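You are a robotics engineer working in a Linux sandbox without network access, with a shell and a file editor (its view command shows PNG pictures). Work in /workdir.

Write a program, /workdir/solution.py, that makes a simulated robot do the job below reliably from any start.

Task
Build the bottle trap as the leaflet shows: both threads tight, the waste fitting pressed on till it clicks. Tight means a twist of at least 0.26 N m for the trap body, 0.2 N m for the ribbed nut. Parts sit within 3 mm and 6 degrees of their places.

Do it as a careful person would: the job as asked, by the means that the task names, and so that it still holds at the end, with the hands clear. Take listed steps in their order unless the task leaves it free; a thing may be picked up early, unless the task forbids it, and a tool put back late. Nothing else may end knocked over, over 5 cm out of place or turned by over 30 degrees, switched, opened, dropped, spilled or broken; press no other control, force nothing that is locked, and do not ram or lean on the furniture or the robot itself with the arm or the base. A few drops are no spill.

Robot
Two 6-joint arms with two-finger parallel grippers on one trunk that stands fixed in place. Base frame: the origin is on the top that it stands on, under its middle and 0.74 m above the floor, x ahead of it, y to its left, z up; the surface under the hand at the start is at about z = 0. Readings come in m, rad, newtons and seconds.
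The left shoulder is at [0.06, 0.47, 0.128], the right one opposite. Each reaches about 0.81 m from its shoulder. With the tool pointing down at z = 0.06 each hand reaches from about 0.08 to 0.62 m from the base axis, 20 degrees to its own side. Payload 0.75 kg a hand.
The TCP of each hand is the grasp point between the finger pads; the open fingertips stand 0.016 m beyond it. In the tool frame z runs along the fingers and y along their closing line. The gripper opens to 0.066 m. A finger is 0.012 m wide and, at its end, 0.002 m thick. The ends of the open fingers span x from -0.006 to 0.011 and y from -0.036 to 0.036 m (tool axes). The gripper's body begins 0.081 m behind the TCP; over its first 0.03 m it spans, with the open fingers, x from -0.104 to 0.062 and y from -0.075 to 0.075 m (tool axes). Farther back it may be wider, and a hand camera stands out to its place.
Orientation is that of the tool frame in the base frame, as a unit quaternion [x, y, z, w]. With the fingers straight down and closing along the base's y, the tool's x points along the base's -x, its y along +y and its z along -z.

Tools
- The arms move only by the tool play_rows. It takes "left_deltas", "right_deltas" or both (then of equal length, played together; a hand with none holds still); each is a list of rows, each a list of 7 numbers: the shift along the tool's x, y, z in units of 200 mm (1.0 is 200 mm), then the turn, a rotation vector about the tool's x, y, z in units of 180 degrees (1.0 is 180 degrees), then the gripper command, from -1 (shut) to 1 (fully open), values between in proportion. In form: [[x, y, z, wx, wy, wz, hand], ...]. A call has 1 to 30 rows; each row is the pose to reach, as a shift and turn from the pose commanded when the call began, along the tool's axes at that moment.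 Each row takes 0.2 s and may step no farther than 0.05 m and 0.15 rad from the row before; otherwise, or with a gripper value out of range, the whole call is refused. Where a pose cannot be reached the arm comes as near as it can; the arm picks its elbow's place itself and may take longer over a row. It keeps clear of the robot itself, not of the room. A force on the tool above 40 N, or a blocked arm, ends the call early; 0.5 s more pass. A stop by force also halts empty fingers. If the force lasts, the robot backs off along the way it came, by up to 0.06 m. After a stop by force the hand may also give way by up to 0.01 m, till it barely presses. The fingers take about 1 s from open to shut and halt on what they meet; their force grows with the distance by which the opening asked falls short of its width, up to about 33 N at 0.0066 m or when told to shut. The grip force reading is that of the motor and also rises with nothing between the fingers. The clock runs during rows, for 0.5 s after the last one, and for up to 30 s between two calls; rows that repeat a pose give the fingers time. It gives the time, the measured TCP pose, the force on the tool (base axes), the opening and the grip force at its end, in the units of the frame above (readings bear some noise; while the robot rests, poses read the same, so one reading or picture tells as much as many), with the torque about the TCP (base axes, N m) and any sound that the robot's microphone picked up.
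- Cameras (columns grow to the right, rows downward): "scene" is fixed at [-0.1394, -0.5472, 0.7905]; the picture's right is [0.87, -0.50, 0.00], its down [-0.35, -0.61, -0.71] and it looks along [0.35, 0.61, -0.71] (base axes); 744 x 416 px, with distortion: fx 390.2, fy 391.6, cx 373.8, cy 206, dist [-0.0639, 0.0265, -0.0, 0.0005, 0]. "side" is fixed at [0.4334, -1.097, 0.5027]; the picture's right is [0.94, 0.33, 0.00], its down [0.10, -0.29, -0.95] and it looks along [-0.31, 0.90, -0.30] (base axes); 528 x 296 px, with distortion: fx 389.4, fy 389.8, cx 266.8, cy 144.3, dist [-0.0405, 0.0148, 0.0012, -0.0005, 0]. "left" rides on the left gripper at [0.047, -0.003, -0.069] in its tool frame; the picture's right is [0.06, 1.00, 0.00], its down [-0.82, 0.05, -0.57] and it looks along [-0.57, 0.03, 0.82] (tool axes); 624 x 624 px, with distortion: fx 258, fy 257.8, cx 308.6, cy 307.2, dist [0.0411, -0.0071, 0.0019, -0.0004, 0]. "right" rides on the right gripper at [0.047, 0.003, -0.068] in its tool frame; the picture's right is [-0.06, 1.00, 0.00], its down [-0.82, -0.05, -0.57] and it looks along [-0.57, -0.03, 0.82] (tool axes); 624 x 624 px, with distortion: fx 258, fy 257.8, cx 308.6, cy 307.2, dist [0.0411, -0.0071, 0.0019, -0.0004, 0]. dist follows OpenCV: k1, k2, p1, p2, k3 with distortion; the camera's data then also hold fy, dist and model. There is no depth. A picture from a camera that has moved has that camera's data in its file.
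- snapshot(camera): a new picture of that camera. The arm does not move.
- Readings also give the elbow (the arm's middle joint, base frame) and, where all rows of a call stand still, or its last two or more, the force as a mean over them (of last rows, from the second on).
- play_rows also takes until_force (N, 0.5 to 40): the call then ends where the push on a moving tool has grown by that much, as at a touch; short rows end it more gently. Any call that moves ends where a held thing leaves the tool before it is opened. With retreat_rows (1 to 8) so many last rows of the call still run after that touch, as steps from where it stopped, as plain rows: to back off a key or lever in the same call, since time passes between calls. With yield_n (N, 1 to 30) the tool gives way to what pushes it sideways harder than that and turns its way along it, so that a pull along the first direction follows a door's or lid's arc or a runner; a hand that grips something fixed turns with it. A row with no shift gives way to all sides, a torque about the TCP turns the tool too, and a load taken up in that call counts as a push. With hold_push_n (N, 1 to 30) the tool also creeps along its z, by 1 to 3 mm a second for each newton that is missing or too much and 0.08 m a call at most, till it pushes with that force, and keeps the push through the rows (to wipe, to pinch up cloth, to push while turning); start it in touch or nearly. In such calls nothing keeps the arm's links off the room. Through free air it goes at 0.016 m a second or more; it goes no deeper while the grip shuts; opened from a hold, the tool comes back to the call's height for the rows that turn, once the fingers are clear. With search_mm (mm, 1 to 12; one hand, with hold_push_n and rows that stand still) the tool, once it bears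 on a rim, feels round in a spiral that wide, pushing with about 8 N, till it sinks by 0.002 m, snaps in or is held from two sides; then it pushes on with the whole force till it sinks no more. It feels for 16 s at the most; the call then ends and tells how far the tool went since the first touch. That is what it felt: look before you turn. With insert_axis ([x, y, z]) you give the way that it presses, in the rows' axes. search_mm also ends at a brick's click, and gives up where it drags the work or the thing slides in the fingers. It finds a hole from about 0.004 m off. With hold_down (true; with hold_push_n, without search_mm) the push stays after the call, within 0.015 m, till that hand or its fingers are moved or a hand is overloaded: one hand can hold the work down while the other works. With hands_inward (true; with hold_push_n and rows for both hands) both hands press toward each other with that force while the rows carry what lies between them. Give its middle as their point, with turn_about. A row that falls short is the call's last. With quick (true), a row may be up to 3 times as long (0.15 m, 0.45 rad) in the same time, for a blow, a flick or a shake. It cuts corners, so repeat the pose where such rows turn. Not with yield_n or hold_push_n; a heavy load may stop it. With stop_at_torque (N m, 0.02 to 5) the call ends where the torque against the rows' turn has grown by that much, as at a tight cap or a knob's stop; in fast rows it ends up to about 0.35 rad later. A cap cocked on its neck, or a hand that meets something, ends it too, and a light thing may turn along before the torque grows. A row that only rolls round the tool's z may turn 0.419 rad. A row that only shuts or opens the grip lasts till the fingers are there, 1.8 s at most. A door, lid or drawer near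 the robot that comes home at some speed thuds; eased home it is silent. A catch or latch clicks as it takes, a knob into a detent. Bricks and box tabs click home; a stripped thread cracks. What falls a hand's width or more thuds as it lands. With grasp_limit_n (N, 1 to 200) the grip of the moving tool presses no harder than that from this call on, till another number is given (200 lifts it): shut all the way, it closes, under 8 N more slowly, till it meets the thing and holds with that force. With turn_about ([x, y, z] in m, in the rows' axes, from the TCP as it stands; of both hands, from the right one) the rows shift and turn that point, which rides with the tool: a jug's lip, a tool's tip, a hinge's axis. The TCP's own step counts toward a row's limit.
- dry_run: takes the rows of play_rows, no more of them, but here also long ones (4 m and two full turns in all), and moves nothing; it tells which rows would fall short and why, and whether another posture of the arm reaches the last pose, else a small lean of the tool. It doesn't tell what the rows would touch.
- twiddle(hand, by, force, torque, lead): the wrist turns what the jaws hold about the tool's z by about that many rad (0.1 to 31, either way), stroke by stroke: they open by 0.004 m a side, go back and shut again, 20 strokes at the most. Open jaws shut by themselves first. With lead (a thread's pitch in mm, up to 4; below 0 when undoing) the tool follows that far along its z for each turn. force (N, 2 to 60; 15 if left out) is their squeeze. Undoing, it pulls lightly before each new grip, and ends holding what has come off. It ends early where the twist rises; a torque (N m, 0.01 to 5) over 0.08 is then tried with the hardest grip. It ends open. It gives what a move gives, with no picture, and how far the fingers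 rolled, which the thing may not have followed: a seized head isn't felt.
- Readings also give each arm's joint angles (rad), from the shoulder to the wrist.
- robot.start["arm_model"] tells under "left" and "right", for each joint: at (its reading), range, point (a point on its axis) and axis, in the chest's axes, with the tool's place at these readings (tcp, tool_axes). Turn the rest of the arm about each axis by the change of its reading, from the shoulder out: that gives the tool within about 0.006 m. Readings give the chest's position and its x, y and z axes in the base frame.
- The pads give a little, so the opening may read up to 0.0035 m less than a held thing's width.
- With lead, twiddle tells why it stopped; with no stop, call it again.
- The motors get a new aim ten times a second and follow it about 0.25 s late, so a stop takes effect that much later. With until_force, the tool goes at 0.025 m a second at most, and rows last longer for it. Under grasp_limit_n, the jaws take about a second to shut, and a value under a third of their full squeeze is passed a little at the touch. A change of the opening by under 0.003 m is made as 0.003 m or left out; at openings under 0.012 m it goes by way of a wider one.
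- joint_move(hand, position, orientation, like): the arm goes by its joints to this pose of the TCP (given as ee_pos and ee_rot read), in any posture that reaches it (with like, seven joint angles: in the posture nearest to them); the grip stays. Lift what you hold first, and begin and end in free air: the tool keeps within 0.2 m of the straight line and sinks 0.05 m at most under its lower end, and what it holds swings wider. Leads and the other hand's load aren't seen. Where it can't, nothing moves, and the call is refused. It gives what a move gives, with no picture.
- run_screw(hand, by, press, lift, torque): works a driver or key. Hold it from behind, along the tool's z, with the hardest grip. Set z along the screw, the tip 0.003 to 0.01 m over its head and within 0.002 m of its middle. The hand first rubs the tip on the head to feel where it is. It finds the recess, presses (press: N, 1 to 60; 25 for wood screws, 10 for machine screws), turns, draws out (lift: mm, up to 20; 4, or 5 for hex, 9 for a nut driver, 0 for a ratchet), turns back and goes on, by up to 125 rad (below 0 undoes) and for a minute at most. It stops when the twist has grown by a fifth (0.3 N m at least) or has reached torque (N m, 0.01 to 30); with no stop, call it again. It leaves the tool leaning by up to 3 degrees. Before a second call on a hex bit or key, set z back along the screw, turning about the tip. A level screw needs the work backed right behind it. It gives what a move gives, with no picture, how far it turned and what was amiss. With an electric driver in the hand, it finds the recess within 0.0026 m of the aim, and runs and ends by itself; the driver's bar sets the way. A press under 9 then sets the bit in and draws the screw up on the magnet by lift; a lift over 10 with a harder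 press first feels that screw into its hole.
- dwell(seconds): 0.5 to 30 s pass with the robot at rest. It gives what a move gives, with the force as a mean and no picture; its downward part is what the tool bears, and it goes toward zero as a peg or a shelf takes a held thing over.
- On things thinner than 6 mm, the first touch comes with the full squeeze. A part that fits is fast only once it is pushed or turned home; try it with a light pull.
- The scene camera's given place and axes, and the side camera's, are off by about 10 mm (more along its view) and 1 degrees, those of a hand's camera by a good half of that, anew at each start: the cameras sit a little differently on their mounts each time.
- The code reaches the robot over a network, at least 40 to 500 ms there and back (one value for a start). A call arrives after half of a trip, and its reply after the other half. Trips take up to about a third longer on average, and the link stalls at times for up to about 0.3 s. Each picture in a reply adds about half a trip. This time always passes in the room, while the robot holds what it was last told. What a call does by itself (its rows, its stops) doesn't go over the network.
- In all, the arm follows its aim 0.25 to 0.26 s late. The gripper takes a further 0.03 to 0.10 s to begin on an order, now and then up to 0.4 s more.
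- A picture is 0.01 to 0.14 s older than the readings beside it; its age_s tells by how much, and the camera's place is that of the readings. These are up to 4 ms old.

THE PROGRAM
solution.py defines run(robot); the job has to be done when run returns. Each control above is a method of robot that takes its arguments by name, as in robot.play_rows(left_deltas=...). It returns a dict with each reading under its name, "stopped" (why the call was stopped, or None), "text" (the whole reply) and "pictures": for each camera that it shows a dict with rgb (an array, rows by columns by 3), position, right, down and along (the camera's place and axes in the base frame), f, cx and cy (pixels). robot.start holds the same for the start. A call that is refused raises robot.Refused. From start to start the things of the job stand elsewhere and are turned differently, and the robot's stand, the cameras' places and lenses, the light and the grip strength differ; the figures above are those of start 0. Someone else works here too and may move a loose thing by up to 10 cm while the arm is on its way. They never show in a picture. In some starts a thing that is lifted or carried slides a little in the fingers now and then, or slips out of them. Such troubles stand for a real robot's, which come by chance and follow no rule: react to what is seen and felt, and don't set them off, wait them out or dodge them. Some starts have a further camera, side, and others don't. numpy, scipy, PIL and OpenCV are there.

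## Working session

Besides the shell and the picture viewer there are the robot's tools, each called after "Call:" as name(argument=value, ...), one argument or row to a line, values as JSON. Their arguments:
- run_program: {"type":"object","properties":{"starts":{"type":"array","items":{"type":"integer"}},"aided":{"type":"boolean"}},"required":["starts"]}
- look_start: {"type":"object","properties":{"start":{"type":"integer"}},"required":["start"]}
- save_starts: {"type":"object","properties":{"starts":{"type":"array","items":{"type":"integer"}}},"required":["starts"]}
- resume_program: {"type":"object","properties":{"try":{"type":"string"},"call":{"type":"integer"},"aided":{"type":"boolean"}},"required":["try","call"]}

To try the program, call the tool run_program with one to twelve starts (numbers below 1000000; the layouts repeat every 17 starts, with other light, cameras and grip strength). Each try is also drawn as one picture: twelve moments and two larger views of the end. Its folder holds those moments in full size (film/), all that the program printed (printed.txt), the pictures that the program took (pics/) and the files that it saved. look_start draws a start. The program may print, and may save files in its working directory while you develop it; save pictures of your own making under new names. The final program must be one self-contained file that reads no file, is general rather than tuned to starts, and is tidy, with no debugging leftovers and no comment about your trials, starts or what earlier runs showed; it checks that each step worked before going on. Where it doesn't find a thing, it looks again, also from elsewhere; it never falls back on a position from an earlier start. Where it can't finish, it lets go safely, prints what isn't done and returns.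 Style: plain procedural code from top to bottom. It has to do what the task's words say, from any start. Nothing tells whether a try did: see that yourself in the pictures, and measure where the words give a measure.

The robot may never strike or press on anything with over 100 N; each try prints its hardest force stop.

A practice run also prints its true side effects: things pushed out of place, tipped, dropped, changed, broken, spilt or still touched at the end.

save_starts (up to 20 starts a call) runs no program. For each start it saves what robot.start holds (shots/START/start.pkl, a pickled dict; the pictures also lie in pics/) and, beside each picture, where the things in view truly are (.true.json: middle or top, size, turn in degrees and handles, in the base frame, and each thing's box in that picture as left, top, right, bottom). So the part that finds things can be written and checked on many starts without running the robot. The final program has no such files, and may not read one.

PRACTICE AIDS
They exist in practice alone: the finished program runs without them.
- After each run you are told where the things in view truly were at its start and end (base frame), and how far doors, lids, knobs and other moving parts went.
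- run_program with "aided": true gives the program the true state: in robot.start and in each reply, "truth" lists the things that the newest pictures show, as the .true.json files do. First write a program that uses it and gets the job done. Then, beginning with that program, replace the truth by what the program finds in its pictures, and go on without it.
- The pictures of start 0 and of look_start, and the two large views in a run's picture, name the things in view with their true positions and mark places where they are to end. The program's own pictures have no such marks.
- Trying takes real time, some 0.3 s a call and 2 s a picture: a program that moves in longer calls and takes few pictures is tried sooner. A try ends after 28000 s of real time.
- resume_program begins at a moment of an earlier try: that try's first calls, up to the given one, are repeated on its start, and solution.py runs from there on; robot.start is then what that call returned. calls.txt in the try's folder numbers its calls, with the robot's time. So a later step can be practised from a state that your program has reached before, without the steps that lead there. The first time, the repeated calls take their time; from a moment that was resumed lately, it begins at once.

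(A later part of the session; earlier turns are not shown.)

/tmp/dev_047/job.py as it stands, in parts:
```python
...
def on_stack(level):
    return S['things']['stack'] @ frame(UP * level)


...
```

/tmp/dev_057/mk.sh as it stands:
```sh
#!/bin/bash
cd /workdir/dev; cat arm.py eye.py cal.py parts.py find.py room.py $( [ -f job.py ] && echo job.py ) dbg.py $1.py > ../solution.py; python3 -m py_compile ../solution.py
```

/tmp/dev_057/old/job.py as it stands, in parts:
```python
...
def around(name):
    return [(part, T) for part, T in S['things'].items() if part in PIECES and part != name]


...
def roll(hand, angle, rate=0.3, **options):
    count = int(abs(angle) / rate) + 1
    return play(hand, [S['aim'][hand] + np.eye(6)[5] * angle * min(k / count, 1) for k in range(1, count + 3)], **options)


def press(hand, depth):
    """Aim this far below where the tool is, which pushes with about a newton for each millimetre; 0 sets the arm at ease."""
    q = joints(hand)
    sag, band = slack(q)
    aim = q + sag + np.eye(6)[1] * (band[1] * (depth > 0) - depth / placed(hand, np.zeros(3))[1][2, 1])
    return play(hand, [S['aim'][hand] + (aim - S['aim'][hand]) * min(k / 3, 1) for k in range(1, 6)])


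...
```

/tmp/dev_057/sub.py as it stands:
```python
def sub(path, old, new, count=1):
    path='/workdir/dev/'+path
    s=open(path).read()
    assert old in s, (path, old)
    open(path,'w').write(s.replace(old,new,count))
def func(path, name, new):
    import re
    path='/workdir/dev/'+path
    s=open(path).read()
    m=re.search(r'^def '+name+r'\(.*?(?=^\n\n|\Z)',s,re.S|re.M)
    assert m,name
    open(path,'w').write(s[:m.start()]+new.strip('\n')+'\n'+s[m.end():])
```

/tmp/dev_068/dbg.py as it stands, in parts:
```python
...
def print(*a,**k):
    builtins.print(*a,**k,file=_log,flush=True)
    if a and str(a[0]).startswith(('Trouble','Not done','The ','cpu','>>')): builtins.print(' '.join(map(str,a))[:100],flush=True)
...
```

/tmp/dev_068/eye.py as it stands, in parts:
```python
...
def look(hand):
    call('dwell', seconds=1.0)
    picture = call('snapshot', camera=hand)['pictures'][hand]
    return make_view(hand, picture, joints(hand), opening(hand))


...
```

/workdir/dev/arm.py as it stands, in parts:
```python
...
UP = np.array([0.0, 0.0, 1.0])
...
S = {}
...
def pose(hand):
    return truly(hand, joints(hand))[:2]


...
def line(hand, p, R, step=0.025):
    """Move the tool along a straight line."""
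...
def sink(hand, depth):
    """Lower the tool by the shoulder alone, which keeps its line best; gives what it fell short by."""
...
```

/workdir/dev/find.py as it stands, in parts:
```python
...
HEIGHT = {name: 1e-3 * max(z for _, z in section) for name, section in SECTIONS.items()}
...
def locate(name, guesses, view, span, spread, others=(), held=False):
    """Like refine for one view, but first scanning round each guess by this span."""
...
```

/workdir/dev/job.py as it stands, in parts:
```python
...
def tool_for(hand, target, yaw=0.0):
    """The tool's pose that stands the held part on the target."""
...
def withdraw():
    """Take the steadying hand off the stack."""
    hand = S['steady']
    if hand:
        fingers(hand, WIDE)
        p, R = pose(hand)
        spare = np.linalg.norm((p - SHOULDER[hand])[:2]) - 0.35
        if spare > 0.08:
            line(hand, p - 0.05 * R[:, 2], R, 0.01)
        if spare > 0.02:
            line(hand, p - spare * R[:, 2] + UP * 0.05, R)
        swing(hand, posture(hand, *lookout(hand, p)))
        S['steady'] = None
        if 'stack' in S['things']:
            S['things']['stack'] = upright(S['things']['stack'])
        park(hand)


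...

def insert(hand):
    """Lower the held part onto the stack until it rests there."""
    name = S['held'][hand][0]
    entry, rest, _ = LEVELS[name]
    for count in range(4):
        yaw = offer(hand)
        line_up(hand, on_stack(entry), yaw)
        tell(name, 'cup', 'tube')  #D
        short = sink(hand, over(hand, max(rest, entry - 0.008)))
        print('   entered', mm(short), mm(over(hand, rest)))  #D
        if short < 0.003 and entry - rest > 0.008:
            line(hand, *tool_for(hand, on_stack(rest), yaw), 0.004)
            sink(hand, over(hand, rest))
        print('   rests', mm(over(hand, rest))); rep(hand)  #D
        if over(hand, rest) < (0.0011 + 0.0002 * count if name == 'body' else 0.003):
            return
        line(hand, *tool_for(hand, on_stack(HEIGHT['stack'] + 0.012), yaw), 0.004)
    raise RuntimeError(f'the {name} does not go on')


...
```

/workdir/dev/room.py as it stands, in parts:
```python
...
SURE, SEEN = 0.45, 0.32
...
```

Call:
run_program(
  starts=[121,122,123,124,125,126,127,128,129,130,131,132],
)

```text
start 121: the program ran to its end; ended at 1127 s after 706 calls; force stops 0; side effects: none; picture: runs/068_start121/film.png
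truly, at the start (base frame, m): sediment cup middle [0.132, 0.015, 0.024], turned -74.0 degrees; sealing ring middle [0.088, 0.186, 0.014], turned -62.0 degrees; dip tube middle [0.011, 0.236, 0.067], turned -120.0 degrees; rubber washer middle [0.054, -0.191, 0.015], turned -81.0 degrees; waste strainer middle [0.192, -0.26, 0.021], turned -81.0 degrees; trap body middle [0.16, 0.254, 0.043], turned -62.0 degrees; ribbed nut middle [0.044, -0.303, 0.017], turned 54.0 degrees; waste fitting middle [0.152, -0.178, 0.027], turned -46.0 degrees; waste parts tray middle [0.13, -0.224, 0.007], turned -81.0 degrees; trap parts tray middle [0.15, 0.219, 0.009], turned -62.0 degrees
truly, at the end (base frame, m): sediment cup middle [0.155, 0.004, 0.024], turned -76.0 degrees; sealing ring middle [0.156, 0.004, 0.038], turned -10.0 degrees; dip tube middle [0.155, 0.004, 0.111], turned -3.0 degrees; rubber washer middle [0.155, 0.004, 0.124], turned 176.0 degrees; waste strainer middle [0.155, 0.004, 0.198], turned -151.0 degrees; trap body middle [0.157, -0.009, 0.079], turned -82.0 degrees; ribbed nut middle [0.155, 0.004, 0.119], turned -66.0 degrees; waste fitting middle [0.155, 0.004, 0.174], turned -123.0 degrees; waste parts tray middle [0.13, -0.224, 0.007], turned -81.0 degrees; trap parts tray middle [0.15, 0.219, 0.009], turned -62.0 degrees
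Trouble: the left arm was stopped: stopped in row 6 (left hand): the held thing left the tool; the commanded pose is now the measured one
The body is tight: the twist reads 0.60 N m.
The nut is tight: the twist reads 0.78 N m.
The fitting has clicked.
The bottle trap is built.

start 122: the program ran to its end; ended at 1126 s after 664 calls; force stops 0; side effects: none; picture: runs/068_start122/film.png
truly, at the start (base frame, m): sediment cup middle [0.106, -0.006, 0.024], turned -86.0 degrees; sealing ring middle [0.061, 0.189, 0.014], turned -81.0 degrees; dip tube middle [0.171, 0.171, 0.067], turned -161.0 degrees; rubber washer middle [0.066, -0.211, 0.015], turned -92.0 degrees; waste strainer middle [0.188, -0.305, 0.021], turned -92.0 degrees; trap body middle [0.223, 0.265, 0.029], turned 82.0 degrees; ribbed nut middle [0.153, -0.24, 0.017], turned 167.0 degrees; waste fitting middle [0.244, -0.23, 0.027], turned -68.0 degrees; trap leaflet middle [0.478, -0.049, 0.133], turned -77.0 degrees; trap parts tray middle [0.13, 0.201, 0.009], turned -81.0 degrees; waste parts tray middle [0.134, -0.258, 0.007], turned -92.0 degrees
truly, at the end (base frame, m): sediment cup middle [0.167, -0.001, 0.024], turned -97.0 degrees; sealing ring middle [0.168, -0.001, 0.038], turned -45.0 degrees; dip tube middle [0.167, -0.001, 0.111], turned -78.0 degrees; rubber washer middle [0.166, -0.001, 0.124], turned 163.0 degrees; waste strainer middle [0.167, 0.0, 0.198], turned -154.0 degrees; trap body middle [0.165, -0.014, 0.079], turned -99.0 degrees; ribbed nut middle [0.167, -0.001, 0.119], turned -14.0 degrees; waste fitting middle [0.167, -0.001, 0.174], turned -132.0 degrees; waste parts tray middle [0.134, -0.258, 0.007], turned -92.0 degrees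; trap parts tray middle [0.13, 0.201, 0.009], turned -81.0 degrees
The body is tight: the twist reads 0.68 N m.
The nut is tight: the twist reads 0.59 N m.
The fitting has clicked.
The bottle trap is built.

start 123: the program ran to its end; ended at 1637 s after 942 calls; force stops 0; side effects: none; picture: runs/068_start123/film.png
truly, at the start (base frame, m): sediment cup middle [0.113, -0.007, 0.024], turned -108.0 degrees; sealing ring middle [0.082, 0.202, 0.014], turned -81.0 degrees; dip tube middle [0.249, 0.252, 0.067], turned 18.0 degrees; rubber washer middle [0.084, -0.189, 0.015], turned -98.0 degrees; waste strainer middle [0.235, -0.31, 0.021], turned -53.0 degrees; trap body middle [0.172, 0.243, 0.043], turned -81.0 degrees; ribbed nut middle [0.237, -0.196, 0.017], turned 81.0 degrees; waste fitting middle [0.159, -0.194, 0.027], turned -29.0 degrees; trap leaflet middle [0.462, 0.017, 0.133], turned -98.0 degrees; trap parts tray middle [0.152, 0.212, 0.009], turned -81.0 degrees; waste parts tray middle [0.147, -0.243, 0.007], turned -98.0 degrees
truly, at the end (base frame, m): sediment cup middle [0.145, -0.005, 0.024], turned -126.0 degrees; sealing ring middle [0.144, -0.005, 0.038], turned 43.0 degrees; dip tube middle [0.144, -0.006, 0.111], turned -25.0 degrees; rubber washer middle [0.144, -0.006, 0.124], turned 69.0 degrees; waste strainer middle [0.144, -0.006, 0.198], turned -104.0 degrees; trap body middle [0.146, -0.019, 0.079], turned -84.0 degrees; ribbed nut middle [0.145, -0.005, 0.118], turned 21.0 degrees; waste fitting middle [0.144, -0.006, 0.174], turned -114.0 degrees; waste parts tray middle [0.147, -0.243, 0.007], turned -98.0 degrees; trap parts tray middle [0.152, 0.212, 0.009], turned -81.0 degrees
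Trouble: the body is not on its thread
The body is tight: the twist reads 0.60 N m.
Trouble: the stack is not where it was
Trouble: the right arm was stopped: stopped in row 12 (left hand): the held thing left the tool; the commanded pose is now the measured one
Trouble: the washer is not in the fingers
The nut is tight: the twist reads 0.78 N m.
The fitting has clicked.
The bottle trap is built.

start 124: the program ran to its end; ended at 510 s after 288 calls; force stops 3, the hardest at 40 N; side effects: trap body is still touched; picture: runs/068_start124/film.png
truly, at the start (base frame, m): sediment cup middle [0.101, 0.011, 0.024], turned -77.0 degrees; sealing ring middle [0.04, 0.226, 0.014], turned -84.0 degrees; dip tube middle [0.213, 0.241, 0.067], turned -133.0 degrees; rubber washer middle [0.084, -0.204, 0.015], turned -75.0 degrees; waste strainer middle [0.248, -0.213, 0.021], turned -100.0 degrees; trap body middle [0.132, 0.262, 0.043], turned -84.0 degrees; ribbed nut middle [0.123, -0.297, 0.017], turned -86.0 degrees; waste fitting middle [0.158, -0.183, 0.027], turned 138.0 degrees; trap leaflet middle [0.482, 0.052, 0.133], turned -77.0 degrees; waste parts tray middle [0.164, -0.229, 0.007], turned -75.0 degrees; trap parts tray middle [0.11, 0.233, 0.009], turned -84.0 degrees
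truly, at the end (base frame, m): sediment cup middle [0.216, 0.06, 0.035], turned -100.0 degrees; sealing ring middle [0.21, 0.067, 0.046], turned 26.0 degrees; dip tube middle [0.213, 0.241, 0.067], turned -133.0 degrees; rubber washer middle [0.084, -0.204, 0.015], turned -75.0 degrees; waste strainer middle [0.248, -0.213, 0.021], turned -100.0 degrees; trap body middle [0.187, 0.083, 0.085], turned -147.0 degrees; ribbed nut middle [0.123, -0.297, 0.017], turned -86.0 degrees; waste fitting middle [0.158, -0.183, 0.027], turned 138.0 degrees; trap parts tray middle [0.11, 0.233, 0.009], turned -84.0 degrees; trap leaflet middle [0.482, 0.052, 0.133], turned -77.0 degrees; waste parts tray middle [0.164, -0.229, 0.007], turned -75.0 degrees
Trouble: the left arm was stopped: stopped in row 5 (left hand): the held thing left the tool; the commanded pose is now the measured one
Trouble: the stack is not where it was
Trouble: the left arm was stopped: stopped in row 16 (left hand): the force on the tool passed its limit at 40 N (the readings are from after the stop); the commanded pose is now the measured one
Trouble: the left arm was stopped: stopped in row 15 (left hand): the force on the tool passed its limit at 40 N (the readings are from after the stop); the commanded pose is now the measured one
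Trouble: the left arm was stopped: stopped in row 14 (left hand): the force on the tool passed its limit at 40 N (the readings are from after the stop); the commanded pose is now the measured one
Not done: the trap body, the dip tube, the washer, the ribbed nut, the waste fitting, the strainer, the last check

start 125: the program ran to its end; ended at 1157 s after 686 calls; force stops 0; side effects: none; picture: runs/068_start125/film.png
truly, at the start (base frame, m): sediment cup middle [0.152, 0.042, 0.024], turned 77.0 degrees; sealing ring middle [0.173, -0.212, 0.014], turned 98.0 degrees; dip tube middle [0.098, -0.276, 0.067], turned 26.0 degrees; rubber washer middle [0.201, 0.234, 0.015], turned 100.0 degrees; waste strainer middle [0.039, 0.291, 0.021], turned -111.0 degrees; trap body middle [-0.004, -0.268, 0.031], turned -160.0 degrees; ribbed nut middle [0.188, 0.304, 0.017], turned -167.0 degrees; waste fitting middle [0.129, 0.218, 0.027], turned 1.0 degrees; trap parts tray middle [0.103, -0.222, 0.009], turned 98.0 degrees; waste parts tray middle [0.125, 0.267, 0.007], turned 100.0 degrees
truly, at the end (base frame, m): sediment cup middle [0.17, -0.003, 0.024], turned -64.0 degrees; sealing ring middle [0.169, -0.003, 0.038], turned 3.0 degrees; dip tube middle [0.169, -0.003, 0.111], turned -66.0 degrees; rubber washer middle [0.169, -0.003, 0.124], turned -107.0 degrees; waste strainer middle [0.169, -0.002, 0.198], turned 2.0 degrees; trap body middle [0.171, 0.01, 0.079], turned 82.0 degrees; ribbed nut middle [0.17, -0.003, 0.119], turned -107.0 degrees; waste fitting middle [0.169, -0.003, 0.174], turned 88.0 degrees; waste parts tray middle [0.125, 0.267, 0.007], turned 100.0 degrees; trap parts tray middle [0.104, -0.222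, 0.009], turned 98.0 degrees
The body is tight: the twist reads 0.68 N m.
The nut is tight: the twist reads 0.97 N m.
The fitting has clicked.
The bottle trap is built.

start 126: the program ran to its end; ended at 1127 s after 706 calls; force stops 0; side effects: none; picture: runs/068_start126/film.png
truly, at the start (base frame, m): sediment cup middle [0.102, 0.025, 0.024], turned -92.0 degrees; sealing ring middle [0.053, 0.228, 0.014], turned -77.0 degrees; dip tube middle [0.138, 0.171, 0.067], turned 39.0 degrees; rubber washer middle [0.099, -0.167, 0.015], turned -102.0 degrees; waste strainer middle [0.227, -0.29, 0.021], turned 17.0 degrees; trap body middle [0.148, 0.317, 0.031], turned 66.0 degrees; ribbed nut middle [0.077, -0.276, 0.017], turned 3.0 degrees; waste fitting middle [0.195, -0.185, 0.027], turned -169.0 degrees; waste parts tray middle [0.158, -0.225, 0.007], turned -102.0 degrees; trap parts tray middle [0.121, 0.244, 0.009], turned -77.0 degrees
truly, at the end (base frame, m): sediment cup middle [0.159, 0.0, 0.024], turned -55.0 degrees; sealing ring middle [0.159, 0.001, 0.038], turned -30.0 degrees; dip tube middle [0.159, 0.001, 0.111], turned 119.0 degrees; rubber washer middle [0.159, 0.001, 0.124], turned 166.0 degrees; waste strainer middle [0.159, 0.001, 0.198], turned -46.0 degrees; trap body middle [0.164, -0.012, 0.079], turned -69.0 degrees; ribbed nut middle [0.159, 0.0, 0.119], turned -105.0 degrees; waste fitting middle [0.159, 0.001, 0.174], turned 120.0 degrees; trap parts tray middle [0.121, 0.244, 0.009], turned -77.0 degrees; waste parts tray middle [0.158, -0.225, 0.007], turned -102.0 degrees
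The body is tight: the twist reads 0.58 N m.
The nut is tight: the twist reads 0.68 N m.
The fitting has clicked.
The bottle trap is built.

start 127: the program ran to its end; ended at 1168 s after 734 calls; force stops 0; side effects: none; picture: runs/068_start127/film.png
truly, at the start (base frame, m): sediment cup middle [0.183, -0.007, 0.024], turned 97.0 degrees; sealing ring middle [0.21, -0.285, 0.014], turned 64.0 degrees; dip tube middle [0.125, -0.174, 0.067], turned -27.0 degrees; rubber washer middle [0.251, 0.246, 0.015], turned 103.0 degrees; waste strainer middle [0.126, 0.32, 0.021], turned 168.0 degrees; trap body middle [0.054, -0.246, 0.029], turned 133.0 degrees; ribbed nut middle [0.222, 0.326, 0.017], turned 103.0 degrees; waste fitting middle [0.077, 0.202, 0.027], turned -129.0 degrees; waste parts tray middle [0.172, 0.274, 0.007], turned 103.0 degrees; trap parts tray middle [0.147, -0.254, 0.009], turned 64.0 degrees
truly, at the end (base frame, m): sediment cup middle [0.164, 0.001, 0.024], turned 68.0 degrees; sealing ring middle [0.164, 0.0, 0.038], turned 110.0 degrees; dip tube middle [0.164, 0.001, 0.111], turned -117.0 degrees; rubber washer middle [0.164, 0.001, 0.124], turned 159.0 degrees; waste strainer middle [0.164, 0.001, 0.198], turned -109.0 degrees; trap body middle [0.165, 0.014, 0.079], turned 85.0 degrees; ribbed nut middle [0.164, 0.001, 0.119], turned 138.0 degrees; waste fitting middle [0.164, 0.001, 0.174], turned -28.0 degrees; waste parts tray middle [0.172, 0.274, 0.007], turned 103.0 degrees; trap parts tray middle [0.147, -0.254, 0.009], turned 64.0 degrees
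The body is tight: the twist reads 0.80 N m.
Trouble: the washer is not home
The nut is tight: the twist reads 0.97 N m.
The fitting has clicked.
The bottle trap is built.

start 128: the program ran to its end; ended at 1056 s after 663 calls; force stops 0; side effects: none; picture: runs/068_start128/film.png
truly, at the start (base frame, m): sediment cup middle [0.109, 0.034, 0.024], turned -104.0 degrees; sealing ring middle [0.083, 0.255, 0.014], turned -83.0 degrees; dip tube middle [0.194, 0.188, 0.067], turned 114.0 degrees; rubber washer middle [0.058, -0.183, 0.015], turned -84.0 degrees; waste strainer middle [0.218, -0.205, 0.021], turned 175.0 degrees; trap body middle [0.24, 0.295, 0.029], turned 66.0 degrees; ribbed nut middle [0.108, -0.291, 0.017], turned 112.0 degrees; waste fitting middle [0.13, -0.15, 0.027], turned 163.0 degrees; trap leaflet middle [0.452, 0.113, 0.133], turned -93.0 degrees; waste parts tray middle [0.132, -0.22, 0.007], turned -84.0 degrees; trap parts tray middle [0.152, 0.263, 0.009], turned -83.0 degrees
truly, at the end (base frame, m): sediment cup middle [0.164, 0.001, 0.024], turned -127.0 degrees; sealing ring middle [0.165, 0.001, 0.038], turned 40.0 degrees; dip tube middle [0.164, 0.001, 0.111], turned -172.0 degrees; rubber washer middle [0.164, 0.001, 0.124], turned -166.0 degrees; waste strainer middle [0.163, 0.0, 0.198], turned 102.0 degrees; trap body middle [0.167, -0.012, 0.079], turned -80.0 degrees; ribbed nut middle [0.164, 0.001, 0.119], turned 4.0 degrees; waste fitting middle [0.164, 0.001, 0.174], turned 72.0 degrees; trap parts tray middle [0.152, 0.263, 0.009], turned -83.0 degrees; waste parts tray middle [0.132, -0.22, 0.007], turned -84.0 degrees
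The body is tight: the twist reads 0.63 N m.
The nut is tight: the twist reads 0.65 N m.
The fitting has clicked.
The bottle trap is built.

start 129: the program ran to its end; ended at 1109 s after 704 calls; force stops 0; side effects: none; picture: runs/068_start129/film.png
truly, at the start (base frame, m): sediment cup middle [0.1, 0.007, 0.024], turned -85.0 degrees; sealing ring middle [0.036, 0.223, 0.014], turned -105.0 degrees; dip tube middle [0.046, 0.304, 0.067], turned -54.0 degrees; rubber washer middle [0.066, -0.201, 0.015], turned -91.0 degrees; waste strainer middle [0.153, -0.294, 0.021], turned 180.0 degrees; trap body middle [0.147, 0.274, 0.031], turned 91.0 degrees; ribbed nut middle [0.242, -0.311, 0.017], turned 23.0 degrees; waste fitting middle [0.239, -0.19, 0.027], turned -32.0 degrees; waste parts tray middle [0.135, -0.247, 0.007], turned -91.0 degrees; trap leaflet middle [0.425, 0.081, 0.133], turned -84.0 degrees; trap parts tray middle [0.103, 0.205, 0.009], turned -105.0 degrees
truly, at the end (base frame, m): sediment cup middle [0.162, -0.003, 0.024], turned 166.0 degrees; sealing ring middle [0.163, -0.003, 0.038], turned -120.0 degrees; dip tube middle [0.161, -0.002, 0.111], turned -106.0 degrees; rubber washer middle [0.161, -0.003, 0.124], turned 166.0 degrees; waste strainer middle [0.161, -0.003, 0.198], turned 76.0 degrees; trap body middle [0.164, -0.016, 0.079], turned -81.0 degrees; ribbed nut middle [0.162, -0.003, 0.118], turned -32.0 degrees; waste fitting middle [0.161, -0.002, 0.174], turned -105.0 degrees; waste parts tray middle [0.135, -0.247, 0.007], turned -91.0 degrees; trap parts tray middle [0.103, 0.205, 0.009], turned -105.0 degrees
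The body is tight: the twist reads 0.59 N m.
The nut is tight: the twist reads 0.78 N m.
The fitting has clicked.
Trouble: the strainer is not where it was
The bottle trap is built.

start 130: the program ran to its end; ended at 1482 s after 819 calls; force stops 0; side effects: none; picture: runs/068_start130/film.png
truly, at the start (base frame, m): sediment cup middle [0.129, 0.036, 0.024], turned -97.0 degrees; sealing ring middle [0.057, 0.231, 0.014], turned -77.0 degrees; dip tube middle [0.169, 0.199, 0.067], turned -171.0 degrees; rubber washer middle [0.075, -0.192, 0.015], turned -95.0 degrees; waste strainer middle [0.19, -0.308, 0.021], turned -57.0 degrees; trap body middle [0.175, 0.311, 0.029], turned 40.0 degrees; ribbed nut middle [0.066, -0.299, 0.017], turned -62.0 degrees; waste fitting middle [0.217, -0.213, 0.027], turned -79.0 degrees; waste parts tray middle [0.141, -0.243, 0.007], turned -95.0 degrees; trap leaflet middle [0.411, -0.08, 0.133], turned -86.0 degrees; trap parts tray middle [0.126, 0.246, 0.009], turned -77.0 degrees
truly, at the end (base frame, m): sediment cup middle [0.164, 0.004, 0.024], turned -121.0 degrees; sealing ring middle [0.164, 0.003, 0.038], turned 35.0 degrees; dip tube middle [0.164, 0.004, 0.111], turned -92.0 degrees; rubber washer middle [0.164, 0.004, 0.124], turned 161.0 degrees; waste strainer middle [0.164, 0.005, 0.198], turned -115.0 degrees; trap body middle [0.165, -0.009, 0.079], turned -82.0 degrees; ribbed nut middle [0.164, 0.004, 0.119], turned 179.0 degrees; waste fitting middle [0.164, 0.004, 0.174], turned -148.0 degrees; waste parts tray middle [0.141, -0.243, 0.007], turned -95.0 degrees; trap parts tray middle [0.126, 0.246, 0.009], turned -77.0 degrees
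Trouble: the left arm was stopped: stopped in row 8 (left hand): the held thing left the tool; the commanded pose is now the measured one
The body is tight: the twist reads 0.61 N m.
The nut is tight: the twist reads 0.79 N m.
The fitting has clicked.
The bottle trap is built.

start 131: the program ran to its end; ended at 1215 s after 710 calls; force stops 0; side effects: none; picture: runs/068_start131/film.png
truly, at the start (base frame, m): sediment cup middle [0.13, 0.019, 0.024], turned -114.0 degrees; sealing ring middle [0.093, 0.255, 0.014], turned -84.0 degrees; dip tube middle [0.174, 0.189, 0.067], turned -5.0 degrees; rubber washer middle [0.035, -0.174, 0.015], turned -97.0 degrees; waste strainer middle [0.156, -0.266, 0.021], turned 39.0 degrees; trap body middle [0.175, 0.336, 0.031], turned 114.0 degrees; ribbed nut middle [0.035, -0.26, 0.017], turned -97.0 degrees; waste fitting middle [0.119, -0.158, 0.027], turned 124.0 degrees; trap parts tray middle [0.163, 0.262, 0.009], turned -84.0 degrees
truly, at the end (base frame, m): sediment cup middle [0.166, 0.006, 0.024], turned -172.0 degrees; sealing ring middle [0.166, 0.006, 0.038], turned -66.0 degrees; dip tube middle [0.166, 0.007, 0.111], turned 81.0 degrees; rubber washer middle [0.166, 0.007, 0.124], turned -176.0 degrees; waste strainer middle [0.167, 0.007, 0.198], turned -44.0 degrees; trap body middle [0.167, -0.007, 0.079], turned -85.0 degrees; ribbed nut middle [0.166, 0.006, 0.119], turned 136.0 degrees; waste fitting middle [0.166, 0.007, 0.174], turned 31.0 degrees; trap parts tray middle [0.163, 0.262, 0.009], turned -84.0 degrees; waste parts tray middle [0.099, -0.227, 0.007], turned -97.0 degrees
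Trouble: the cup is not where it was
The body is tight: the twist reads 0.61 N m.
The nut is tight: the twist reads 0.91 N m.
The fitting has clicked.
The bottle trap is built.

start 132: the program ran to its end; ended at 1337 s after 656 calls; force stops 0; side effects: none; picture: runs/068_start132/film.png
truly, at the start (base frame, m): sediment cup middle [0.191, 0.017, 0.024], turned 108.0 degrees; sealing ring middle [0.28, -0.26, 0.014], turned 85.0 degrees; dip tube middle [0.258, -0.195, 0.067], turned 89.0 degrees; rubber washer middle [0.218, 0.205, 0.015], turned 87.0 degrees; waste strainer middle [0.106, 0.296, 0.021], turned 60.0 degrees; trap body middle [0.16, -0.277, 0.029], turned -43.0 degrees; ribbed nut middle [0.198, 0.308, 0.017], turned 90.0 degrees; waste fitting middle [0.136, 0.221, 0.027], turned 179.0 degrees; trap parts tray middle [0.21, -0.255, 0.009], turned 85.0 degrees; waste parts tray middle [0.15, 0.253, 0.007], turned 87.0 degrees
truly, at the end (base frame, m): sediment cup middle [0.156, -0.001, 0.024], turned 106.0 degrees; sealing ring middle [0.156, -0.001, 0.038], turned -143.0 degrees; dip tube middle [0.156, -0.002, 0.111], turned 28.0 degrees; rubber washer middle [0.157, -0.001, 0.124], turned 161.0 degrees; waste strainer middle [0.156, -0.001, 0.198], turned 146.0 degrees; trap body middle [0.161, 0.011, 0.079], turned 69.0 degrees; ribbed nut middle [0.156, -0.001, 0.119], turned 140.0 degrees; waste fitting middle [0.156, -0.002, 0.174], turned -94.0 degrees; trap parts tray middle [0.21, -0.255, 0.009], turned 85.0 degrees; waste parts tray middle [0.15, 0.253, 0.007], turned 87.0 degrees
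The body is tight: the twist reads 0.65 N m.
The nut is tight: the twist reads 0.66 N m.
The fitting has clicked.
The bottle trap is built.
```

```bash
cd /workdir; cp solution.py /tmp/final_068.py; rm -rf /tmp/dev_068; mkdir /tmp/dev_068; cp dev/{head,arm,eye,cal,parts,find,room,job,dbg}.py /tmp/dev_068; ls runs/068_start124 runs/068_start124/film; ls runs/068_start124/pics | tail -30; tail -n 110 runs/068_start124/calls.txt | cut -c1-170
```

```text
runs/068_start124:
calls.txt
film
film.png
pics
printed.txt
solution.py

runs/068_start124/film:
00_0s.png
01_25s.png
02_55s.png
03_78s.png
04_103s.png
05_132s.png
06_180s.png
07_225s.png
08_282s.png
09_351s.png
10_433s.png
11_510s.png
226_left.json
226_left.png
239_left.json
239_left.png
243_left.json
243_left.png
247_left.json
247_left.png
251_left.json
251_left.png
256_left.json
256_left.png
260_left.json
260_left.png
271_left.json
271_left.png
274_left.json
274_left.png
280_left.json
280_left.png
285_left.json
285_left.png
303_left.json
303_left.png
309_left.json
309_left.png
317_left.json
317_left.png
324_left.json
324_left.png
179 330.3 s play_rows
180 333.7 s play_rows
181 335.0 s play_rows
182 336.8 s dwell
183 337.0 s snapshot
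184 338.7 s play_rows
185 340.4 s dwell
186 340.7 s snapshot
187 343.4 s play_rows
188 345.1 s play_rows
189 347.5 s play_rows
190 349.4 s play_rows
191 351.2 s dwell
192 351.4 s snapshot
193 352.1 s dry_run
194 354.3 s play_rows
195 356.5 s play_rows
196 359.1 s play_rows
197 360.1 s joint_move
198 360.3 s dry_run
199 364.5 s play_rows
200 364.8 s dry_run
201 368.4 s play_rows
202 370.1 s dwell
203 370.4 s snapshot
204 370.8 s dry_run
205 374.9 s play_rows
206 376.6 s dwell
207 376.8 s snapshot
208 377.3 s dry_run
209 381.1 s play_rows
210 382.8 s dwell
211 383.1 s snapshot
212 383.5 s dry_run
213 387.3 s play_rows
214 389.0 s dwell
215 389.3 s snapshot
216 389.7 s dry_run
217 393.3 s play_rows
218 395.1 s dwell
219 395.3 s snapshot
220 395.9 s dry_run
221 402.0 s play_rows
222 403.8 s dwell
223 404.0 s snapshot
224 404.5 s dry_run
225 408.6 s play_rows
226 411.2 s dry_run
227 411.5 s dry_run
228 412.1 s dry_run
229 412.4 s dry_run
230 412.7 s dry_run
231 416.3 s play_rows
232 418.0 s dwell
233 418.3 s snapshot
234 419.9 s play_rows
235 421.7 s dwell
236 421.9 s snapshot
237 424.5 s play_rows
238 426.3 s play_rows
239 428.6 s play_rows
240 430.6 s play_rows
241 432.4 s dwell
242 432.6 s snapshot
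243 433.2 s dry_run
244 437.0 s play_rows
245 438.7 s dwell
246 439.0 s snapshot
247 441.3 s play_rows
248 443.2 s play_rows
249 445.0 s play_rows
250 446.8 s play_rows
251 448.5 s play_rows
252 450.3 s play_rows
253 452.3 s play_rows
254 454.0 s play_rows
255 456.0 s play_rows
256 458.1 s play_rows
257 460.1 s play_rows
258 460.5 s dry_run
259 461.8 s play_rows
260 463.4 s play_rows
261 464.8 s play_rows
262 466.5 s dwell
263 466.8 s snapshot
264 470.0 s joint_move
265 470.3 s dry_run
266 470.6 s dry_run
267 473.1 s play_rows
268 474.9 s dwell
269 475.1 s snapshot
270 479.7 s play_rows
271 482.2 s joint_move
272 482.4 s dry_run
273 482.7 s dry_run
274 484.3 s play_rows
275 486.1 s dwell
276 486.3 s snapshot
277 490.6 s play_rows
278 493.8 s joint_move
279 494.1 s dry_run
280 494.4 s dry_run
281 495.9 s play_rows
282 497.7 s dwell
283 497.9 s snapshot
284 502.1 s play_rows
285 503.1 s joint_move
286 506.1 s play_rows
287 508.5 s play_rows
288 509.5 s joint_move
```

View /workdir/runs/068_start124/film.png

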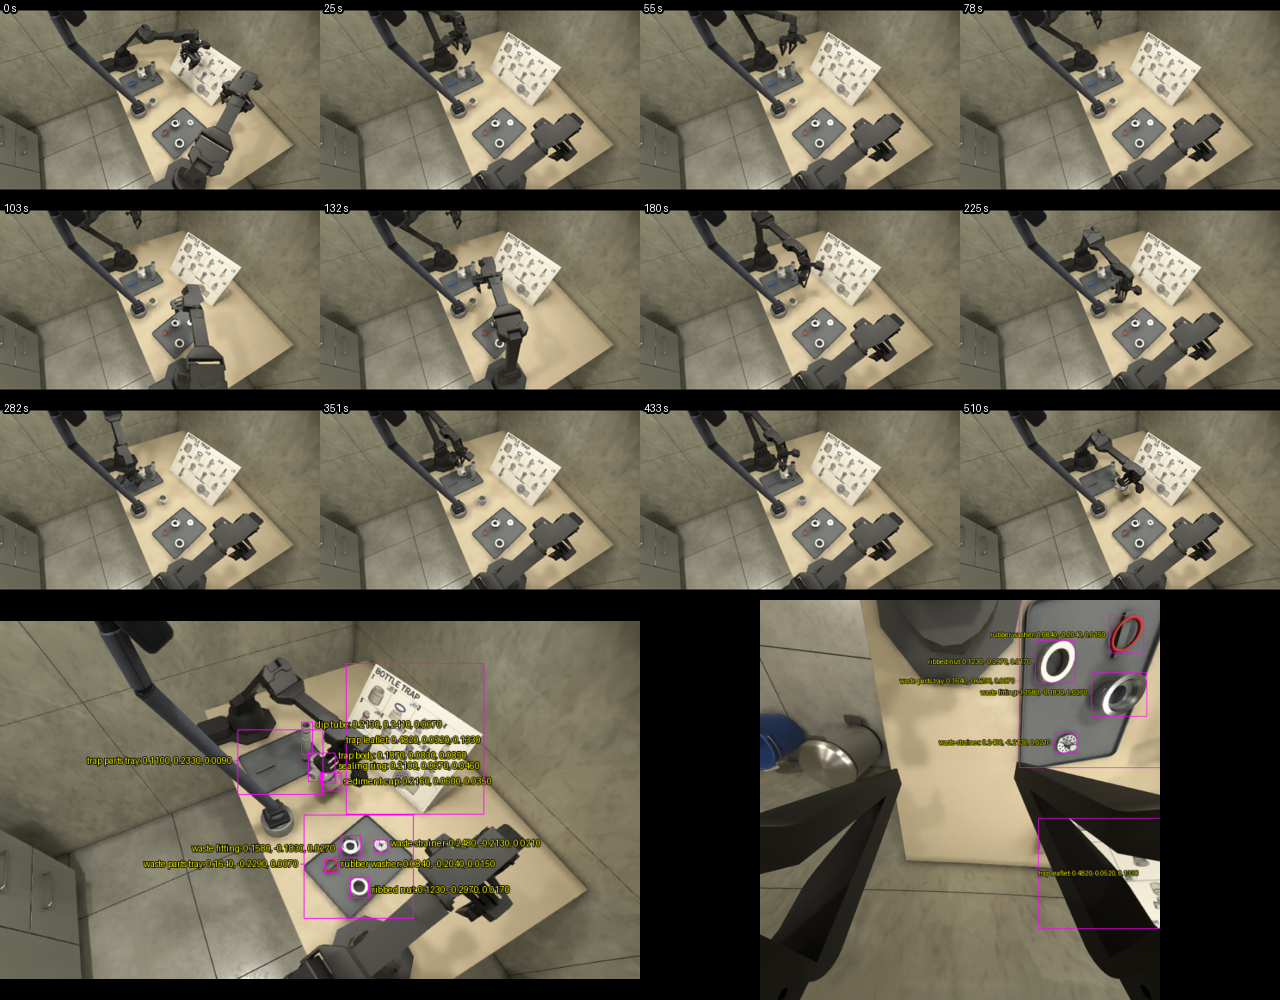

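```bash
cd /workdir/runs/068_start124; ls pics/*.png | tail -8; python3 - <<'E'
import glob,cv2,numpy as np
f=sorted(glob.glob('pics/*_left.png'))[-6:]
im=[cv2.imread(x) for x in f]
for i,x in zip(im,f): cv2.putText(i,x[5:],(10,25),0,0.8,(0,255,255),2)
cv2.imwrite('/tmp/m124.png',np.vstack([np.hstack(im[:3]),np.hstack(im[3:])]))
E
```

```text
pics/271_left.png
pics/274_left.png
pics/280_left.png
pics/285_left.png
pics/303_left.png
pics/309_left.png
pics/317_left.png
pics/324_left.png
```

View /tmp/m124.png

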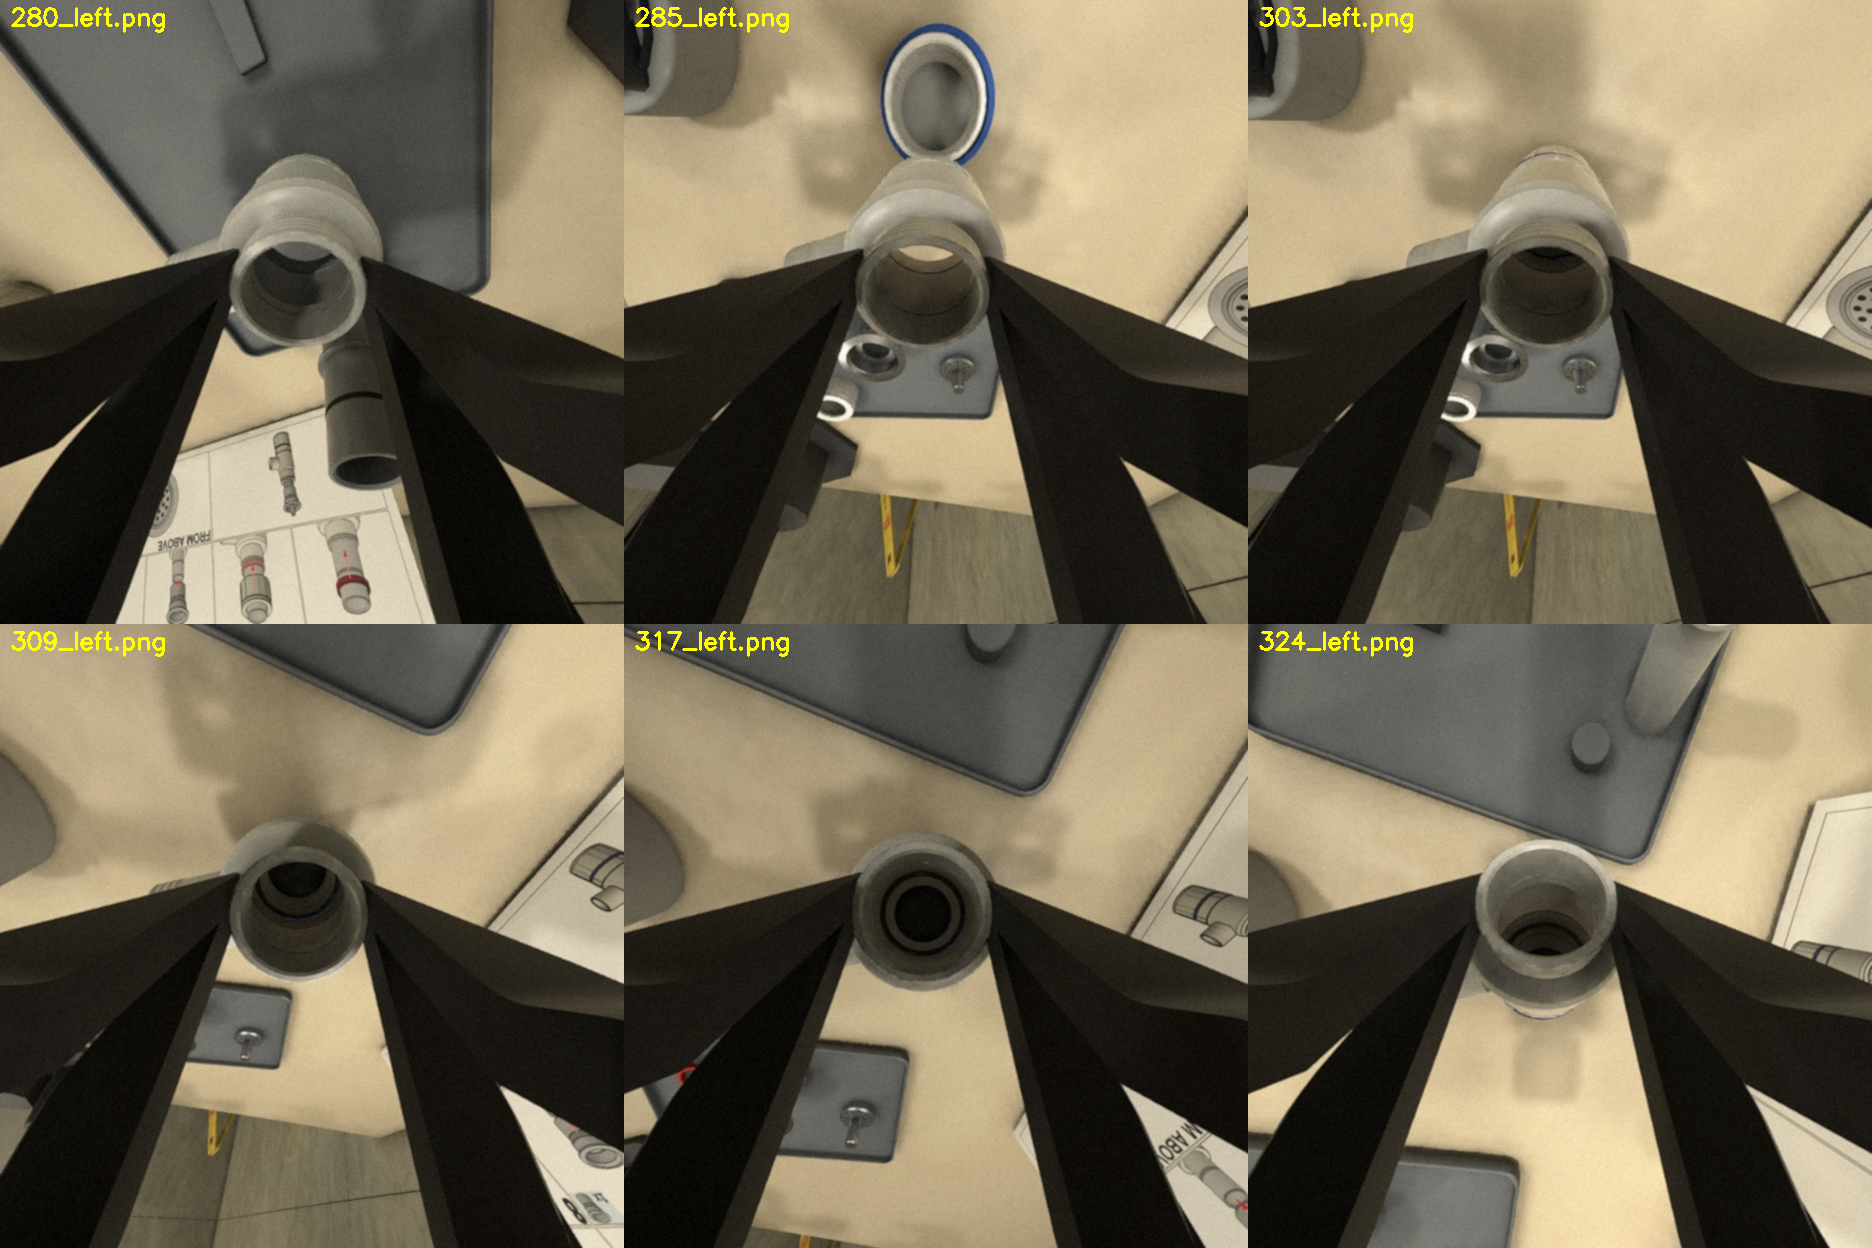

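```bash
cd /workdir/dev; cat > /tmp/ed92.py <<'E'
from sub import *
sub('job.py','''def insert(hand):
''','''def stack_came_along(hand):
    """Draw the held part aside and see whether the stack has left its place with it, as when a thread has caught."""
    p, R = pose(hand)
    line(hand, p - R[:, 0] * 0.045 + UP * 0.008, R)
    spread = (0.002, 0.002, 0.0005, 0, 0, 0.1)
    return locate('stack', [on_stack(0)], look(hand), (0.008, 0.008, 0), spread, around('stack'))[1] < SEEN


def insert(hand):
''')
sub('job.py','''        line(hand, *tool_for(hand, on_stack(HEIGHT['stack'] + 0.012), yaw), 0.004)
    raise''','''        p, R = pose(hand)
        line(hand, *tool_for(hand, on_stack(HEIGHT['stack'] + 0.012), yaw), 0.004)
        if name == 'body' and stack_came_along(hand):
            print('   came along')  #D
            line(hand, p + UP * 0.015, R)
            line(hand, p + UP * 0.003, R, 0.003)
            sink(hand, pose(hand)[0][2] - p[2])
            return
    raise''')
E
PYTHONPATH=. python3 /tmp/ed92.py
cat > e6.py <<'E'

STEPS=STEPS[:4]
_over=over
def over(hand,level):
    import sys
    f=sys._getframe(1)
    if f.f_code.co_name=='insert' and f.f_locals['name']=='body' and f.f_locals['count']==0 and 'short' in f.f_locals:
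        if not S.get('forced'):
            S['forced']=1
            if _over(hand,level)<0.001 and S['now']['clock']%2<1.4: press(hand,8); roll(hand,0.25); press(hand,0); print('>> turned')
        return 0.002
    return _over(hand,level)
E
./mk.sh e6
```

```text
(no output)
```

Call:
run_program(
  starts=[124,121,125,128],
  aided=true,
)

```text
start 124: the program ran to its end; ended at 647 s after 357 calls; force stops 0; side effects: none; picture: runs/069_start124/film.png
truly, at the start (base frame, m): sediment cup middle [0.101, 0.011, 0.024], turned -77.0 degrees; sealing ring middle [0.04, 0.226, 0.014], turned -84.0 degrees; dip tube middle [0.213, 0.241, 0.067], turned -133.0 degrees; rubber washer middle [0.084, -0.204, 0.015], turned -75.0 degrees; waste strainer middle [0.248, -0.213, 0.021], turned -100.0 degrees; trap body middle [0.132, 0.262, 0.043], turned -84.0 degrees; ribbed nut middle [0.123, -0.297, 0.017], turned -86.0 degrees; waste fitting middle [0.158, -0.183, 0.027], turned 138.0 degrees; trap leaflet middle [0.482, 0.052, 0.133], turned -77.0 degrees; waste parts tray middle [0.164, -0.229, 0.007], turned -75.0 degrees; trap parts tray middle [0.11, 0.233, 0.009], turned -84.0 degrees
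truly, at the end (base frame, m): sediment cup middle [0.166, 0.001, 0.024], turned -92.0 degrees; sealing ring middle [0.166, 0.002, 0.038], turned 46.0 degrees; dip tube middle [0.213, 0.241, 0.067], turned -133.0 degrees; rubber washer middle [0.084, -0.204, 0.015], turned -75.0 degrees; waste strainer middle [0.248, -0.213, 0.021], turned -100.0 degrees; trap body middle [0.171, -0.011, 0.079], turned -71.0 degrees; ribbed nut middle [0.123, -0.297, 0.017], turned -86.0 degrees; waste fitting middle [0.158, -0.183, 0.027], turned 138.0 degrees; waste parts tray middle [0.164, -0.229, 0.007], turned -75.0 degrees; trap parts tray middle [0.11, 0.233, 0.009], turned -84.0 degrees; trap leaflet middle [0.482, 0.052, 0.133], turned -77.0 degrees
Trouble: the left arm was stopped: stopped in row 7 (left hand): the held thing left the tool; the c
>> turned
The body is tight: the twist reads 0.67 N m.
The bottle trap is built.
cpu 64

start 121: the program ran to its end; ended at 582 s after 368 calls; force stops 0; side effects: none; picture: runs/069_start121/film.png
truly, at the start (base frame, m): sediment cup middle [0.132, 0.015, 0.024], turned -74.0 degrees; sealing ring middle [0.088, 0.186, 0.014], turned -62.0 degrees; dip tube middle [0.011, 0.236, 0.067], turned -120.0 degrees; rubber washer middle [0.054, -0.191, 0.015], turned -81.0 degrees; waste strainer middle [0.192, -0.26, 0.021], turned -81.0 degrees; trap body middle [0.16, 0.254, 0.043], turned -62.0 degrees; ribbed nut middle [0.044, -0.303, 0.017], turned 54.0 degrees; waste fitting middle [0.152, -0.178, 0.027], turned -46.0 degrees; waste parts tray middle [0.13, -0.224, 0.007], turned -81.0 degrees; trap parts tray middle [0.15, 0.219, 0.009], turned -62.0 degrees
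truly, at the end (base frame, m): sediment cup middle [0.157, 0.006, 0.024], turned -57.0 degrees; dip tube middle [0.011, 0.236, 0.067], turned -120.0 degrees; rubber washer middle [0.054, -0.191, 0.015], turned -81.0 degrees; waste strainer middle [0.192, -0.26, 0.021], turned -81.0 degrees; trap body middle [0.162, -0.007, 0.079], turned -70.0 degrees; ribbed nut middle [0.044, -0.303, 0.017], turned 54.0 degrees; waste fitting middle [0.152, -0.178, 0.027], turned -46.0 degrees; trap parts tray middle [0.15, 0.219, 0.009], turned -62.0 degrees; waste parts tray middle [0.13, -0.224, 0.007], turned -81.0 degrees; trap leaflet middle [0.477, -0.008, 0.133], turned -97.0 degrees
>> turned
The body is tight: the twist reads 0.63 N m.
The bottle trap is built.
cpu 72

start 125: the program ran to its end; ended at 862 s after 500 calls; force stops 0; side effects: none; picture: runs/069_start125/film.png
truly, at the start (base frame, m): sediment cup middle [0.152, 0.042, 0.024], turned 77.0 degrees; sealing ring middle [0.173, -0.212, 0.014], turned 98.0 degrees; dip tube middle [0.098, -0.276, 0.067], turned 26.0 degrees; rubber washer middle [0.201, 0.234, 0.015], turned 100.0 degrees; waste strainer middle [0.039, 0.291, 0.021], turned -111.0 degrees; trap body middle [-0.004, -0.268, 0.031], turned -160.0 degrees; ribbed nut middle [0.188, 0.304, 0.017], turned -167.0 degrees; waste fitting middle [0.129, 0.218, 0.027], turned 1.0 degrees; trap parts tray middle [0.103, -0.222, 0.009], turned 98.0 degrees; waste parts tray middle [0.125, 0.267, 0.007], turned 100.0 degrees
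truly, at the end (base frame, m): sediment cup middle [0.17, 0.0, 0.024], turned -133.0 degrees; sealing ring middle [0.171, 0.0, 0.038], turned -56.0 degrees; dip tube middle [0.098, -0.276, 0.067], turned 26.0 degrees; rubber washer middle [0.201, 0.234, 0.015], turned 100.0 degrees; waste strainer middle [0.039, 0.291, 0.021], turned -111.0 degrees; trap body middle [0.171, 0.013, 0.079], turned 89.0 degrees; ribbed nut middle [0.188, 0.304, 0.017], turned -167.0 degrees; waste fitting middle [0.129, 0.218, 0.027], turned 1.0 degrees; trap parts tray middle [0.104, -0.222, 0.009], turned 98.0 degrees; waste parts tray middle [0.125, 0.267, 0.007], turned 100.0 degrees; trap leaflet middle [-0.203, 0.082, 0.133], turned 77.0 degrees
Trouble: the right arm was stopped: stopped in row 6 (right hand): the held thing left the tool; the
Trouble: the right arm was stopped: stopped in row 5 (right hand): the held thing left the tool; the
The body is tight: the twist reads 0.70 N m.
The bottle trap is built.
cpu 86

start 128: the program ran to its end; ended at 579 s after 360 calls; force stops 0; side effects: none; picture: runs/069_start128/film.png
truly, at the start (base frame, m): sediment cup middle [0.109, 0.034, 0.024], turned -104.0 degrees; sealing ring middle [0.083, 0.255, 0.014], turned -83.0 degrees; dip tube middle [0.194, 0.188, 0.067], turned 114.0 degrees; rubber washer middle [0.058, -0.183, 0.015], turned -84.0 degrees; waste strainer middle [0.218, -0.205, 0.021], turned 175.0 degrees; trap body middle [0.24, 0.295, 0.029], turned 66.0 degrees; ribbed nut middle [0.108, -0.291, 0.017], turned 112.0 degrees; waste fitting middle [0.13, -0.15, 0.027], turned 163.0 degrees; trap leaflet middle [0.452, 0.113, 0.133], turned -93.0 degrees; waste parts tray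 middle [0.132, -0.22, 0.007], turned -84.0 degrees; trap parts tray middle [0.152, 0.263, 0.009], turned -83.0 degrees
truly, at the end (base frame, m): sediment cup middle [0.163, -0.003, 0.024], turned -126.0 degrees; sealing ring middle [0.164, -0.004, 0.038], turned 46.0 degrees; dip tube middle [0.194, 0.188, 0.067], turned 114.0 degrees; rubber washer middle [0.058, -0.183, 0.015], turned -84.0 degrees; waste strainer middle [0.218, -0.205, 0.021], turned 175.0 degrees; trap body middle [0.165, -0.016, 0.079], turned -80.0 degrees; ribbed nut middle [0.108, -0.291, 0.017], turned 112.0 degrees; waste fitting middle [0.13, -0.15, 0.027], turned 163.0 degrees; waste parts tray middle [0.132, -0.22, 0.007], turned -84.0 degrees; trap parts tray middle [0.152, 0.263, 0.009], turned -83.0 degrees; trap leaflet middle [0.452, 0.113, 0.133], turned -93.0 degrees
>> turned
The body is tight: the twist reads 0.58 N m.
The bottle trap is built.
cpu 61
```

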